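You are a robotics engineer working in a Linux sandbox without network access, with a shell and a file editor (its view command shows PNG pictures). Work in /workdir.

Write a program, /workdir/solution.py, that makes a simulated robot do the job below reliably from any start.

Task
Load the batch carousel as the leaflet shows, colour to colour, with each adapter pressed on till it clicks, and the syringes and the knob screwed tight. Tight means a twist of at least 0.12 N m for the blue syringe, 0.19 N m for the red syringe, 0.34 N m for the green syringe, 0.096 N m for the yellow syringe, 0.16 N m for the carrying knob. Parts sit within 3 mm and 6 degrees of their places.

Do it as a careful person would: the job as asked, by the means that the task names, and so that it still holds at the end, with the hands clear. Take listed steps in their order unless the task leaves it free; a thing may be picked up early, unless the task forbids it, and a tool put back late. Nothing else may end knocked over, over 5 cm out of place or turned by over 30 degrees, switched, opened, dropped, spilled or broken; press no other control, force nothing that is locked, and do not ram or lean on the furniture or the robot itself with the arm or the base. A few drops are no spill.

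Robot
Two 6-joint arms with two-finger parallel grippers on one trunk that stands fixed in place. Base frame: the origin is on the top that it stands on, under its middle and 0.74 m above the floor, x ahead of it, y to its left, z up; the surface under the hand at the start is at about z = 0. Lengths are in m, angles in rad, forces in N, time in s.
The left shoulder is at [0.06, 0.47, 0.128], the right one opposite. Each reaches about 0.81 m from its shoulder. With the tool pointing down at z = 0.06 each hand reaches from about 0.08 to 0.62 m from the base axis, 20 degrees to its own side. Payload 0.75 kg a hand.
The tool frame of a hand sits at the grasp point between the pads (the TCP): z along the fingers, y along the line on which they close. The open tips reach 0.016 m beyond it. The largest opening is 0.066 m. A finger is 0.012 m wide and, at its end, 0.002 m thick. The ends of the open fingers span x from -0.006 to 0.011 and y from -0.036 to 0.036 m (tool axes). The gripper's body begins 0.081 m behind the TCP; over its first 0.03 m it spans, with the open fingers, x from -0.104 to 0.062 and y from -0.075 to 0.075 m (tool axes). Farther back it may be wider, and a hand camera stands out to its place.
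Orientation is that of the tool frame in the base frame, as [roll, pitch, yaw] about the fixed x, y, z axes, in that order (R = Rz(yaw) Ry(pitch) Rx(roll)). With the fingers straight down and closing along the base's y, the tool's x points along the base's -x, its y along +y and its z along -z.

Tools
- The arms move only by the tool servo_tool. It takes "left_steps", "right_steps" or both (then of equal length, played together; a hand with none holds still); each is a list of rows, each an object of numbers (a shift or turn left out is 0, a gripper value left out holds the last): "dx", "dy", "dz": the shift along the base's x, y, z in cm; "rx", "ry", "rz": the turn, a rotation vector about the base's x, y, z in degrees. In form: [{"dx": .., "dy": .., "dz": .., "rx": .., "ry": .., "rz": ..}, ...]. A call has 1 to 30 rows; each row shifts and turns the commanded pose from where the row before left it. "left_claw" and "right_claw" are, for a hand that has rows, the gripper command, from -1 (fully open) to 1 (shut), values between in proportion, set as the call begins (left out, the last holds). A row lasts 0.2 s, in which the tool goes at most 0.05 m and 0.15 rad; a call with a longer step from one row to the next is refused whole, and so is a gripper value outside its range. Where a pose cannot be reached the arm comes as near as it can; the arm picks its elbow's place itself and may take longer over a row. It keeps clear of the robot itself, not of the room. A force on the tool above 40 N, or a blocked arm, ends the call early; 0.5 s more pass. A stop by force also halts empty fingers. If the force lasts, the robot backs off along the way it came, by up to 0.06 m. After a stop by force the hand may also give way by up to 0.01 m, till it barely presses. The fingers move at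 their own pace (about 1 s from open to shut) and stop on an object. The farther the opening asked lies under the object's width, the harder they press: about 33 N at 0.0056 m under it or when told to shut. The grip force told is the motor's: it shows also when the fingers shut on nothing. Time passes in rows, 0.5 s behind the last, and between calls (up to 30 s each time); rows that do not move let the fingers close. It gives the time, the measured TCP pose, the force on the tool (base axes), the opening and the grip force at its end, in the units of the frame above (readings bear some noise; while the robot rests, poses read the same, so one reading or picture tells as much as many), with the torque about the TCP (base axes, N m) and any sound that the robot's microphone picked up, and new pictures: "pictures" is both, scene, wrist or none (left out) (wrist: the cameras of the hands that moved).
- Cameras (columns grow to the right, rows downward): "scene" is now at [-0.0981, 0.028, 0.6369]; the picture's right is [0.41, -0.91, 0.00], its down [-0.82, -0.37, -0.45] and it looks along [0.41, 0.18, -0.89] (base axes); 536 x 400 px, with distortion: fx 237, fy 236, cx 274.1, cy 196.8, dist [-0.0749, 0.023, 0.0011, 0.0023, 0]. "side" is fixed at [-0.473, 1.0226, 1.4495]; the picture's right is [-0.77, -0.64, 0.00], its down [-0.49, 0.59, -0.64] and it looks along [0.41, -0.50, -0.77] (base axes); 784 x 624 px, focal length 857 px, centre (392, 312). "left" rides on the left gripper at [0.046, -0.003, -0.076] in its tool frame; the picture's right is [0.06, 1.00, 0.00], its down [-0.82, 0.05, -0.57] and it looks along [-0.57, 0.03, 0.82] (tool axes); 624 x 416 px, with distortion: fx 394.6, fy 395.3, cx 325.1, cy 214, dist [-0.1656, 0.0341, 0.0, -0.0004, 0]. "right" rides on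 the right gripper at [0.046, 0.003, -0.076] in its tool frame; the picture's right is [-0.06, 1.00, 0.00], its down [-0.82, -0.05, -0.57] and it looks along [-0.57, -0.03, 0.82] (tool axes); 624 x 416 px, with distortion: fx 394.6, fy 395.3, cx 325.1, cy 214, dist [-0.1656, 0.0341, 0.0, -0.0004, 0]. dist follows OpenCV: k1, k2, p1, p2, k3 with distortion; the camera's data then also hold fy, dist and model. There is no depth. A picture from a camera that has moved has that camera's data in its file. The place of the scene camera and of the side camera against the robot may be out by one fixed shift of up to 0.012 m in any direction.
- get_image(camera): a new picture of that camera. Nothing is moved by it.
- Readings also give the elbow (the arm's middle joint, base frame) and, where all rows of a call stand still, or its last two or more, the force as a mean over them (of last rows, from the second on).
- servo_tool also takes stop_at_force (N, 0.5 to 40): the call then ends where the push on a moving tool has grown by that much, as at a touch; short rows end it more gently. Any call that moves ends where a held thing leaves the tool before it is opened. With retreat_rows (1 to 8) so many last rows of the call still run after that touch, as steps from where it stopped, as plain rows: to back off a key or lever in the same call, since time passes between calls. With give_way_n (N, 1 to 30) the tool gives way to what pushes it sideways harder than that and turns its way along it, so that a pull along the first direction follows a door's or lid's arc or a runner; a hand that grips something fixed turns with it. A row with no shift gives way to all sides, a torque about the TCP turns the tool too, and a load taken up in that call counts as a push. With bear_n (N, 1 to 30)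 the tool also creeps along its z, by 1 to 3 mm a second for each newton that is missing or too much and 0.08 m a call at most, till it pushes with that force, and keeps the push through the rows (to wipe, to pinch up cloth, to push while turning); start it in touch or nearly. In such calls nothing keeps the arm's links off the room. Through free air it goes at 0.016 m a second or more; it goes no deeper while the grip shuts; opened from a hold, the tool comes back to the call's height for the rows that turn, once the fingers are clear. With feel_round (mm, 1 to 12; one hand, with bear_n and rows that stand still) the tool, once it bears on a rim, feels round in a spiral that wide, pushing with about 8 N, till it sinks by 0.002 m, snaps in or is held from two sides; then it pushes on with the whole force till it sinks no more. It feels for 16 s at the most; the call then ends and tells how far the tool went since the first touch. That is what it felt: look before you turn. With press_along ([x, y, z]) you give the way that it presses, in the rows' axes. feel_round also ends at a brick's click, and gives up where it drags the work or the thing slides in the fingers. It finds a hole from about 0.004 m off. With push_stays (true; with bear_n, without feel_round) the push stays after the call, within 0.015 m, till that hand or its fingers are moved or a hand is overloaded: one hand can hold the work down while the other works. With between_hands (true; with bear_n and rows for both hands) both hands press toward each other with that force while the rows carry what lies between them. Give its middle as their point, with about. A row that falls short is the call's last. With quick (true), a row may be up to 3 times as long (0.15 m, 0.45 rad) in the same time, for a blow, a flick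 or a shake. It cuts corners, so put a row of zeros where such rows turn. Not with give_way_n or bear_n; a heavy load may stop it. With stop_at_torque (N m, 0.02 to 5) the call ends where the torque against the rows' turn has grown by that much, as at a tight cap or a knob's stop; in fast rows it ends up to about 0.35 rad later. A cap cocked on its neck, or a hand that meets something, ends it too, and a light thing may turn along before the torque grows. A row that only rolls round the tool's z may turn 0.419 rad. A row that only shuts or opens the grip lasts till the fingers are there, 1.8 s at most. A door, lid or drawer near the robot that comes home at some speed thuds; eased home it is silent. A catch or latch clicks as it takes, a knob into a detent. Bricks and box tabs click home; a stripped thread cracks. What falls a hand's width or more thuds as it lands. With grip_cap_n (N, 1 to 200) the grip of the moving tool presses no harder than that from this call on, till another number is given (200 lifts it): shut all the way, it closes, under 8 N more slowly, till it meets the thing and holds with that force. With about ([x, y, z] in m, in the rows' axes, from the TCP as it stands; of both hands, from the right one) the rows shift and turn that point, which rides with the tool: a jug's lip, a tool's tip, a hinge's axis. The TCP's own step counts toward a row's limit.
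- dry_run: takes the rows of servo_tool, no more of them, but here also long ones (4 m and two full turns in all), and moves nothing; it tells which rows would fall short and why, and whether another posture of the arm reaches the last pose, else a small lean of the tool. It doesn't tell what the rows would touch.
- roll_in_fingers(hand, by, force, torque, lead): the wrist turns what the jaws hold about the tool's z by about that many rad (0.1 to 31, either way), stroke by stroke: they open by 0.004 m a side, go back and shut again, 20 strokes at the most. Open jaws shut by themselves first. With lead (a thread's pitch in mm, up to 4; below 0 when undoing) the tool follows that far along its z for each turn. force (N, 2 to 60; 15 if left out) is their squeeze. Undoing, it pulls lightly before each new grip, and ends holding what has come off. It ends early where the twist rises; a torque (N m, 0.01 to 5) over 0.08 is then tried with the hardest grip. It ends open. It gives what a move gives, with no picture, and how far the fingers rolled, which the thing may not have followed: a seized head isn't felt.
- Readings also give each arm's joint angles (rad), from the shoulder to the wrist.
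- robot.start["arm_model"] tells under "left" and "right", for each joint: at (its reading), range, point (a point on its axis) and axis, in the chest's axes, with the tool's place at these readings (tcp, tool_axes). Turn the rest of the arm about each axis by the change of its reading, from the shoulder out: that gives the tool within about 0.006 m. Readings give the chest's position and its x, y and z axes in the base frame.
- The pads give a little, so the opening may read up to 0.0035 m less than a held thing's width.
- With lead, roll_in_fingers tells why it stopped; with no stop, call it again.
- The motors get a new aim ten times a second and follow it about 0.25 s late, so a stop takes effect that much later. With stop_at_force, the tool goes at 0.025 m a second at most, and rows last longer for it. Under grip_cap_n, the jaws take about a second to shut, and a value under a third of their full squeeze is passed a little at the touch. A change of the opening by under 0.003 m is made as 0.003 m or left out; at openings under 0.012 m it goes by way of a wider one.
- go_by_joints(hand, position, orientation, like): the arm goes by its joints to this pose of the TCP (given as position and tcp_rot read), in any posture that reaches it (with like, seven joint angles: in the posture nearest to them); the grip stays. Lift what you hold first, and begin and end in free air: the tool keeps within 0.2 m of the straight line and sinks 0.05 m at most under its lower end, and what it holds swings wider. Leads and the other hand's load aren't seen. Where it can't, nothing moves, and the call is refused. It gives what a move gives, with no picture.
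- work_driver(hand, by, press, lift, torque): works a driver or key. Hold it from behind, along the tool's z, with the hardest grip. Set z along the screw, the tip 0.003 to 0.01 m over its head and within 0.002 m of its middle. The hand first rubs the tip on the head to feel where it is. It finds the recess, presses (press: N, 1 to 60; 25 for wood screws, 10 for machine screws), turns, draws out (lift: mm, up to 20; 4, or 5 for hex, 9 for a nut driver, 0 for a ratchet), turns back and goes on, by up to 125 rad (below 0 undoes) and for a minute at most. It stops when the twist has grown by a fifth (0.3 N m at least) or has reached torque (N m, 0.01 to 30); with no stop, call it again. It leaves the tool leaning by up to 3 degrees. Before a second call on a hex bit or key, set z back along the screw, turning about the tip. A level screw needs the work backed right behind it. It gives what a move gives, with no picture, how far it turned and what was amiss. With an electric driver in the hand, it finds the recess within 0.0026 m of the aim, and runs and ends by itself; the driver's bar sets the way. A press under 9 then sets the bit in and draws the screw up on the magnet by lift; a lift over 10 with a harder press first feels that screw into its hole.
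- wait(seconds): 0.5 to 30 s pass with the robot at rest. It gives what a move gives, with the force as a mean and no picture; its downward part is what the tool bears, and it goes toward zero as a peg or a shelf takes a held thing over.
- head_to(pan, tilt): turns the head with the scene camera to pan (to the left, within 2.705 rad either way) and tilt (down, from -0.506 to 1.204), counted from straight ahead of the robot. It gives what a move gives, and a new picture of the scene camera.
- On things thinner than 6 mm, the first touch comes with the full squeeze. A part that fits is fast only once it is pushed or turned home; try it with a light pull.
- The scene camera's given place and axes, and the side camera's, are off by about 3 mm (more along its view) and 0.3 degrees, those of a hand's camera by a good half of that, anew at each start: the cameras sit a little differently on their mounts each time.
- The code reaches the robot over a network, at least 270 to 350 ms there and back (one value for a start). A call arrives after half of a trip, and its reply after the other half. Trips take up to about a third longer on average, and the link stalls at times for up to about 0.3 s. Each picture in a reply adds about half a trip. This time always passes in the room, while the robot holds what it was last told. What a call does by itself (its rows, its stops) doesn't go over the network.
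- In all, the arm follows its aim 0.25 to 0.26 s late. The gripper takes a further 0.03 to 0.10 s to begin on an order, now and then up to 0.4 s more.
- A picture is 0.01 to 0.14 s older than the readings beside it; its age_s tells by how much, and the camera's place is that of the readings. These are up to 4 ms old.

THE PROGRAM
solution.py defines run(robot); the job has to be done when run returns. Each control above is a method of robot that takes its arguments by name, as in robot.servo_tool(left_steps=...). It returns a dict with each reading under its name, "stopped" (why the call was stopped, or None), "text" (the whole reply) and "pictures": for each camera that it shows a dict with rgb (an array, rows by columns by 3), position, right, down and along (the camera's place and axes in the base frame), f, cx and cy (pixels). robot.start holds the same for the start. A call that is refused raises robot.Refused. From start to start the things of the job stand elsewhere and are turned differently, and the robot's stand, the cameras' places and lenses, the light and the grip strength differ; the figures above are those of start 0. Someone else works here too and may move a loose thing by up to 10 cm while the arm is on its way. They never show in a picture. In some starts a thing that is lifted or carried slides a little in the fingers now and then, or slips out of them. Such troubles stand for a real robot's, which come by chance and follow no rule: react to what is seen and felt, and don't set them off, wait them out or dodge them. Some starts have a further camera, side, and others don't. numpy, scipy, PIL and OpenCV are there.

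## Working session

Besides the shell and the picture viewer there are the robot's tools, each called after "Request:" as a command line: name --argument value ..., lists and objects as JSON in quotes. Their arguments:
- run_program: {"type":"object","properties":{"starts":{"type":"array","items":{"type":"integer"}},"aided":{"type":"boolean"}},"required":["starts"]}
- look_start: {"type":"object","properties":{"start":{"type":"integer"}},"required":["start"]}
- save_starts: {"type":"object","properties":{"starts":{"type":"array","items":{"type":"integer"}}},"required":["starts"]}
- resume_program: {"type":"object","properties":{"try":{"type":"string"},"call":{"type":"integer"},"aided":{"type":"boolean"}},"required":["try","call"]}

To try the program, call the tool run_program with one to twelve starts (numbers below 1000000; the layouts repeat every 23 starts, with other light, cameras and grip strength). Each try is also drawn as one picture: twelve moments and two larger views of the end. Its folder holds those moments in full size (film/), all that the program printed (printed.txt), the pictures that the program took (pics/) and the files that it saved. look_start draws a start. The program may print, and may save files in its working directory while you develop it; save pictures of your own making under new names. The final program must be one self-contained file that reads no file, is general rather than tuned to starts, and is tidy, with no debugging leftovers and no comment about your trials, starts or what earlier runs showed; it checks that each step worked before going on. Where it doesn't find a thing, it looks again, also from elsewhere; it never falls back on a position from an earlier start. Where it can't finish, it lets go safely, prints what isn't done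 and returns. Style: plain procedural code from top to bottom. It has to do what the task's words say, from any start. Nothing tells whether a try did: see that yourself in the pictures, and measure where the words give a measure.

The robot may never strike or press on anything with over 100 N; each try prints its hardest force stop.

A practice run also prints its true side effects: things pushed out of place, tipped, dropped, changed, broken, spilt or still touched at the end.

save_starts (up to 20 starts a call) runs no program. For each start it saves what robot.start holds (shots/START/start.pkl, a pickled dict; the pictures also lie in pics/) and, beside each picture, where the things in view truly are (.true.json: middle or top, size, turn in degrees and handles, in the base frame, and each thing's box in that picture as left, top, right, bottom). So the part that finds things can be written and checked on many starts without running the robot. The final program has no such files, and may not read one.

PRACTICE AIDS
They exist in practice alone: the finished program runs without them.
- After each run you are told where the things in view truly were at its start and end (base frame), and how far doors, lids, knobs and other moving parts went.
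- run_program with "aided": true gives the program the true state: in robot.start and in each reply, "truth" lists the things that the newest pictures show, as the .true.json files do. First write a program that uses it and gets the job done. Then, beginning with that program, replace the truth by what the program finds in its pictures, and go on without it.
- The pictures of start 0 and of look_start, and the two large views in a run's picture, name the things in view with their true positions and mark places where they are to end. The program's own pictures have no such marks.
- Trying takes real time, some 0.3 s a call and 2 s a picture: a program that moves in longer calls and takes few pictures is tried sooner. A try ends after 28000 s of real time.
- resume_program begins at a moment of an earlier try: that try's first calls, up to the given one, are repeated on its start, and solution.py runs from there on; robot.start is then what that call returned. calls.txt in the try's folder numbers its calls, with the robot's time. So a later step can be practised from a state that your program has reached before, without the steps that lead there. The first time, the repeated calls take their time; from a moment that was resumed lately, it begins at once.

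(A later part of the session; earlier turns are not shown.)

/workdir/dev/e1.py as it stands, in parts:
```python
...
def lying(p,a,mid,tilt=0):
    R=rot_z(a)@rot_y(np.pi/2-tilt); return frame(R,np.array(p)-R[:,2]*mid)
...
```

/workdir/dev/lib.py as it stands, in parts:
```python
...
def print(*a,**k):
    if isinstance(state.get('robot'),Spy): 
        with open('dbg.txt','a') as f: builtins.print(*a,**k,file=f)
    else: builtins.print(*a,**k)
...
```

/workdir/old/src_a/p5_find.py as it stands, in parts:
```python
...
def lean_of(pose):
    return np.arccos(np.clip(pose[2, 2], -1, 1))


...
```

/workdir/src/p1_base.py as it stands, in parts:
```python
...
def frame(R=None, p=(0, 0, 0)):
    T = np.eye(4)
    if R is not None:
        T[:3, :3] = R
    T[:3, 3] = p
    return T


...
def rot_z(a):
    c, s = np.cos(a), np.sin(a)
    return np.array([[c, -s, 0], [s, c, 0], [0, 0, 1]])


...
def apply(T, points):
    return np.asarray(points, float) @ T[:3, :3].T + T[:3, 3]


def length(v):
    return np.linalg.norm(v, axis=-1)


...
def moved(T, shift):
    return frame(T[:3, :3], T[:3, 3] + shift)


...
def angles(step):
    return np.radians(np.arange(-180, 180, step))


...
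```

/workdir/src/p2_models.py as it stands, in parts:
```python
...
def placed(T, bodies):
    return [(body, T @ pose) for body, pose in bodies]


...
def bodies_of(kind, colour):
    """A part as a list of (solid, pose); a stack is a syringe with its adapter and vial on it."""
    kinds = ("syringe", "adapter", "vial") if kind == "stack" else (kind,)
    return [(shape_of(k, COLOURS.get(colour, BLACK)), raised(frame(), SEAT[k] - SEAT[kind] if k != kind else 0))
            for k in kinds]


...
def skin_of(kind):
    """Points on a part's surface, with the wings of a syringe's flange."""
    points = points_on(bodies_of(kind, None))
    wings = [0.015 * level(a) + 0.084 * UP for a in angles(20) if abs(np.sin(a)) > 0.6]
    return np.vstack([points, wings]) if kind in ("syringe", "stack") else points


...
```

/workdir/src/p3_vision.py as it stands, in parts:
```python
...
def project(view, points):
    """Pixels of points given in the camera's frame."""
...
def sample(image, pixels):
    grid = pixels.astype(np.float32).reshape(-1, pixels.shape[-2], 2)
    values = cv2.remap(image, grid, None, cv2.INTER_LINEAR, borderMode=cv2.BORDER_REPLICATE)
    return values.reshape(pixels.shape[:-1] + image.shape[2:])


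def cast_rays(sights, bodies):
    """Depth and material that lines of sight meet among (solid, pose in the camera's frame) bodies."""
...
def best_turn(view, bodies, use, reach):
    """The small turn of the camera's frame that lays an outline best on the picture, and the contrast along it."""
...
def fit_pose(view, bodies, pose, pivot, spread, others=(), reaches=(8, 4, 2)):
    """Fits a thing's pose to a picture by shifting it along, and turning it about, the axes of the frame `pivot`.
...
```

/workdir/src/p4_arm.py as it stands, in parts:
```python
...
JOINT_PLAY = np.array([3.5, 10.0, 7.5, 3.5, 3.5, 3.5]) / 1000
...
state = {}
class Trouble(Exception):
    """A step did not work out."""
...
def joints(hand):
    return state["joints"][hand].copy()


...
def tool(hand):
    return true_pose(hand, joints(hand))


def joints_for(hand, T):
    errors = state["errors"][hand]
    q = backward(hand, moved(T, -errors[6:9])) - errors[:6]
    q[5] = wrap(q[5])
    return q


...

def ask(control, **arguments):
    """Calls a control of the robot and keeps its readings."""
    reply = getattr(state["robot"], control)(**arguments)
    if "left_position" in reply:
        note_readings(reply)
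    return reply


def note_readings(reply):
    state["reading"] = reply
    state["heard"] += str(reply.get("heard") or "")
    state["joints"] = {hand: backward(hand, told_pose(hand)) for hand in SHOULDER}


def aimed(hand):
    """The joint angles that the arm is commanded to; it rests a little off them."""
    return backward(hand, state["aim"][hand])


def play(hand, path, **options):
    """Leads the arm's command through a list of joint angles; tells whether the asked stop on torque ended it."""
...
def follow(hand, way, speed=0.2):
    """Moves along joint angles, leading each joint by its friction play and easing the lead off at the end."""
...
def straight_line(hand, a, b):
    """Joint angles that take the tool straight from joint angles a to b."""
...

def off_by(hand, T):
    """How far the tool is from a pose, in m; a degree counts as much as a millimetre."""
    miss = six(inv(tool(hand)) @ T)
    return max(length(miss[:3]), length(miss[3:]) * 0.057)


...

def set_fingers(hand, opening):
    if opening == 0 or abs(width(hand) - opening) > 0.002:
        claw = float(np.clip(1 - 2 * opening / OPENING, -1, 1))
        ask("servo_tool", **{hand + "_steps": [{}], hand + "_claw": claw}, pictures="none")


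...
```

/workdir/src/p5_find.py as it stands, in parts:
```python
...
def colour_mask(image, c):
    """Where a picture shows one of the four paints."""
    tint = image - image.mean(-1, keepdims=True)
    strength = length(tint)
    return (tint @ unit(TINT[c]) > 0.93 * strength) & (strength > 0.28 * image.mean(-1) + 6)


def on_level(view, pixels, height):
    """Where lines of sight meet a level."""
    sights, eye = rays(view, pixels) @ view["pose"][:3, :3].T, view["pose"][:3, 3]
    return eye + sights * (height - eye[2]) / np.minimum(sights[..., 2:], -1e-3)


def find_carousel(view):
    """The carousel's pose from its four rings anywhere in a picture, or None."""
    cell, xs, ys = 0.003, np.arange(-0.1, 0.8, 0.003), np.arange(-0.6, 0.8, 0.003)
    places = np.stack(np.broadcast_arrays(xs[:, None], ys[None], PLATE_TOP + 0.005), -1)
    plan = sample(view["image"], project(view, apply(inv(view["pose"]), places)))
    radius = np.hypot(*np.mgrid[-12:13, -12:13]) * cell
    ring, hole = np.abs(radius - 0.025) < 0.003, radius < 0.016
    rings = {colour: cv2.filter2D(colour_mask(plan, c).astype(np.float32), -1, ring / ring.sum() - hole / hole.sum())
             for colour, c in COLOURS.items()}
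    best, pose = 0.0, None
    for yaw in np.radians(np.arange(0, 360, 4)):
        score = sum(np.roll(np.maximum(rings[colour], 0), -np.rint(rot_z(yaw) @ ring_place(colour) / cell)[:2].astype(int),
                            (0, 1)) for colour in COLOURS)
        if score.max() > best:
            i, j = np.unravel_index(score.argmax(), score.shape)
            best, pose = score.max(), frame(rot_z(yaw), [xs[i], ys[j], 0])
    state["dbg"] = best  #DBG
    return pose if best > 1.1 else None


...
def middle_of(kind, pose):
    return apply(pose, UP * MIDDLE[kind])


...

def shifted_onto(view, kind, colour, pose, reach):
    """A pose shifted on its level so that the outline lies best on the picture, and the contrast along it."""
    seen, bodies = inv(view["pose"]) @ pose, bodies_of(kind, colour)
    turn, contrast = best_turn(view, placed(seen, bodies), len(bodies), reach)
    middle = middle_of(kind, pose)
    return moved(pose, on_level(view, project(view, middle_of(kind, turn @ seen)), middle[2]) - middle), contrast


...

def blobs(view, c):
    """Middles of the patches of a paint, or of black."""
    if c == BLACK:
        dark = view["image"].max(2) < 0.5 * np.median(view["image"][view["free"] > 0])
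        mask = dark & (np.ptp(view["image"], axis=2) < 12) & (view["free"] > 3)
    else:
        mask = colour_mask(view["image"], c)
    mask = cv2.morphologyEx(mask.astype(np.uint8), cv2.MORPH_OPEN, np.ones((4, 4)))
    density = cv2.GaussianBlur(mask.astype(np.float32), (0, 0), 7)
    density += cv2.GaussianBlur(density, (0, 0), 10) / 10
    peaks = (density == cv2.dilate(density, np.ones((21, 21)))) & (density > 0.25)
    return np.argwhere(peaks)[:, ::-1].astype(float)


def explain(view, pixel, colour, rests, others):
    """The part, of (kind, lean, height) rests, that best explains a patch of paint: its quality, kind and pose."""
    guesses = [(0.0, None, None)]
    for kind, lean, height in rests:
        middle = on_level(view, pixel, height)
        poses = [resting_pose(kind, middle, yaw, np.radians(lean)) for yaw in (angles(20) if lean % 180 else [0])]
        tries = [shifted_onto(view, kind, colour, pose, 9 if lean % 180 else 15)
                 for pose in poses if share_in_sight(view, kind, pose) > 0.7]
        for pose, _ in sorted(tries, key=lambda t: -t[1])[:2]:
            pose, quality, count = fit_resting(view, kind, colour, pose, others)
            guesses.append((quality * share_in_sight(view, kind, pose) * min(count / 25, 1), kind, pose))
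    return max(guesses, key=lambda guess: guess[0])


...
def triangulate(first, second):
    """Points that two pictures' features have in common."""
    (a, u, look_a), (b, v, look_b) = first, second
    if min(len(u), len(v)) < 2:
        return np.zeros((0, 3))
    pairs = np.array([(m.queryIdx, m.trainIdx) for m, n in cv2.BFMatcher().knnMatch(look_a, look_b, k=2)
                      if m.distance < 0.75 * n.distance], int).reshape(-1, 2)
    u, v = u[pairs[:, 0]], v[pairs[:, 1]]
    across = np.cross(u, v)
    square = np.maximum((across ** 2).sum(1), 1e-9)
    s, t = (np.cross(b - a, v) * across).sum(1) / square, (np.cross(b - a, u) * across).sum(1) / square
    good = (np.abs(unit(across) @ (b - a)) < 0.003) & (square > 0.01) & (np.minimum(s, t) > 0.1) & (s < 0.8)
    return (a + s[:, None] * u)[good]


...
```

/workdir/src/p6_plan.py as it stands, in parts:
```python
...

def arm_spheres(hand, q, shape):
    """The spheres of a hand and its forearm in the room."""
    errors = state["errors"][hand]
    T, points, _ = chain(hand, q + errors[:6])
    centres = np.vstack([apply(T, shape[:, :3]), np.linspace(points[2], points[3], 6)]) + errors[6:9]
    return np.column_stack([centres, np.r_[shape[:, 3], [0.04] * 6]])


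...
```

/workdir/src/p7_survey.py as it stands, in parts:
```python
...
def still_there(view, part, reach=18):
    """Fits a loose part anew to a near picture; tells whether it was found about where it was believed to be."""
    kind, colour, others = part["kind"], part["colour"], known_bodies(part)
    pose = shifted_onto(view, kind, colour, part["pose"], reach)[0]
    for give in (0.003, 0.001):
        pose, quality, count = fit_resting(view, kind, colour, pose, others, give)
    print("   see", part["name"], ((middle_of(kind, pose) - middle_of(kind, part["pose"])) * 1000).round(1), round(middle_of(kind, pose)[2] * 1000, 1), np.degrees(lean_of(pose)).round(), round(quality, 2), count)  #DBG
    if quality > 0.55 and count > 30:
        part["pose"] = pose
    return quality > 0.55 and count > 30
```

```bash
cd /workdir; cp -r src old/src_b; python3 - <<'E'
import re
def sub(f,a,b,n=1):
    s=open('src/'+f).read(); assert s.count(a)>=1,(f,a); assert n==0 or s.count(a)==n,(f,a,s.count(a)); open('src/'+f,'w').write(s.replace(a,b))
def block(f,start,end,new):
    s=open('src/'+f).read(); i=s.index(start); j=s.index(end,i+1) if end else len(s); open('src/'+f,'w').write(s[:i]+new+s[j:])

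# ---- arms
block('p4_arm.py','def off_by','def set_fingers','''def off_by(hand, T, tip=(0, 0, 0)):
    """How far a point of the tool is from where a pose has it, in m. Height counts half, a degree as a millimetre."""
    here = tool(hand)
    return max(length((apply(T, tip) - apply(here, tip)) * [1, 1, 0.5]), length(six(inv(here) @ T)[3:]) * 0.057)


def go_straight(hand, T, speed=0.1, within=np.inf, tip=(0, 0, 0)):
    """Moves straight to a pose; with `within`, corrects till the tool's point `tip` is that near.

    For a correction each joint backs off and arrives from the same side again, so that its friction acts alike."""
    goal = joints_for(hand, T)
    way = straight_line(hand, joints(hand), goal)
    follow(hand, way, speed)
    lead = JOINT_PLAY * np.where(way[-1] < way[-2], -1, 1)
    errs = [off_by(hand, T, tip)]  #DBG
    for attempt in range(6):
        if off_by(hand, T, tip) < within:
            break
        q = aimed(hand) + (goal - joints(hand)) / (1 + 0.6 * attempt)
        play(hand, [q + share * lead for share in (-1, -1, -0.5, 0, 0.5, 1, 1, 1, 0)])
        errs.append(off_by(hand, T, tip))  #DBG
    if len(errs) > 4: print("   errs", (np.array(errs) * 1000).round(1))  #DBG


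''')
block('p4_arm.py','def ask(','def note_readings','''def ask(control, **arguments):
    """Calls a control of the robot and keeps its readings."""
    try:
        reply = getattr(state["robot"], control)(**arguments)
    except state["robot"].Refused as refusal:
        raise Trouble(f"{control} was refused: {refusal}") from refusal
    if "left_position" in reply:
        note_readings(reply)
    return reply


''')
# ---- finding
sub('p5_find.py','(np.minimum(s, t) > 0.1)','(np.minimum(s, t) > 0.15)')
sub('p5_find.py','''def find_carousel(view):
    """The carousel's pose from its four rings anywhere in a picture, or None."""''','''def find_carousel(view, filled):
    """The carousel's pose from its four rings anywhere in a picture, or None; some rings may be filled."""''')
sub('p5_find.py','''    rings = {colour: cv2.filter2D(colour_mask(plan, c).astype(np.float32), -1, ring / ring.sum() - hole / hole.sum())
             for colour, c in COLOURS.items()}''','''    rings = {colour: cv2.filter2D(colour_mask(plan, c).astype(np.float32), -1,
                                  ring / ring.sum() - hole / hole.sum() * (colour not in filled))
             for colour, c in COLOURS.items()}''')
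block('p5_find.py','def shifted_onto','def blobs','''def share_painted(view, kind, colour, pose, others):
    """Of the pixels that would show a part's paint only if it is there, the share that does."""
    points, c = apply(inv(view["pose"]) @ pose, skin_of(kind)), COLOURS.get(colour, BLACK)
    with_it, without = (cast_rays(points / points[:, 2:], placed(inv(view["pose"]), bodies))[1] == c
                        for bodies in (others + placed(pose, bodies_of(kind, colour)), others))
    pixels = project(view, points)
    telling = with_it & ~without & (sample(view["free"], pixels) > 3)
    return (colour_mask(sample(view["image"], pixels), c) & telling).sum() / max(telling.sum(), 20)


def shifted_onto(view, bodies, pose, middle, reach):
    """A pose shifted on its middle's level so that the outline lies best on the picture, and the contrast along it."""
    camera = inv(view["pose"])
    turn, contrast = best_turn(view, placed(camera @ pose, bodies), len(bodies), reach)
    return moved(pose, on_level(view, project(view, apply(turn @ camera, middle)), middle[2]) - middle), contrast


def fit_resting(view, kind, colour, pose, others, give):
    """Fits a resting part to a picture; it may be higher or lower by about `give`, and slope if it is lying."""
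    turns = [20 * give, 20 * give, 0.1] if 0.02 < lean_of(pose) < 3.12 else [0, 0, 0]
    return fit_pose(view, bodies_of(kind, colour), pose, frame(None, middle_of(kind, pose)),
                    [0.005, 0.005, give, *turns], others)


''')
sub('p5_find.py','''        tries = [shifted_onto(view, kind, colour, pose, 9 if lean % 180 else 15)''','''        tries = [shifted_onto(view, bodies_of(kind, colour), pose, middle, 9 if lean % 180 else 15)''')
sub('p5_find.py','''fit_resting(view, kind, colour, pose, others)''','''fit_resting(view, kind, colour, pose, others, 0.001 if lean % 180 else 0.0002)''')
sub('p7_survey.py','''shifted_onto(view, kind, colour, part["pose"], reach)[0]''','''shifted_onto(view, bodies_of(kind, colour), part["pose"], middle_of(kind, part["pose"]), reach)[0]''')
# ---- planning
sub('p6_plan.py','''def arm_spheres(''','''def all_round(shape):
    """The spheres of a hand, with those that its body sweeps through as the wrist rolls."""
    body = shape[shape[:, 3] > 0.02]
    body = body[length(body[:, :2]) + body[:, 3] > 0.07]
    return np.vstack([shape] + [np.column_stack([body[:, :3] @ rot_z(a), body[:, 3]]) for a in angles(45)])


def arm_spheres(''')
E
grep -h "calibrated" runs/0*/dbg.txt runs/0*/printed.txt | sort | uniq -c | sort -k3,4 -k5n | awk '{printf "%s %s %s; ",$3,$4,$5}'
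```

```text
left 7 [; left 7 [; left 7 [; left 7 [; left 7 [0.87; left 7 [13.94; left 7 [16.85; left 7 [17.47; left 7 [26.64; left 7 [28.58; left 7 [30.89; left 7 [4.69; left 7 0.35; left 7 0.41; left 7 0.73; left 7 0.85; left 7 0.89; left 7 0.91; right 3 [0.15; right 4 [0.08; right 4 [0.08; right 4 [0.16; right 4 [0.17; right 4 [0.24; right 4 [0.31; right 4 [0.32; right 4 [0.4; right 4 [0.43; right 4 [0.52; right 4 [0.53; right 4 0.12; right 4 0.14; right 4 0.21; right 4 0.22; right 4 0.24; 
```

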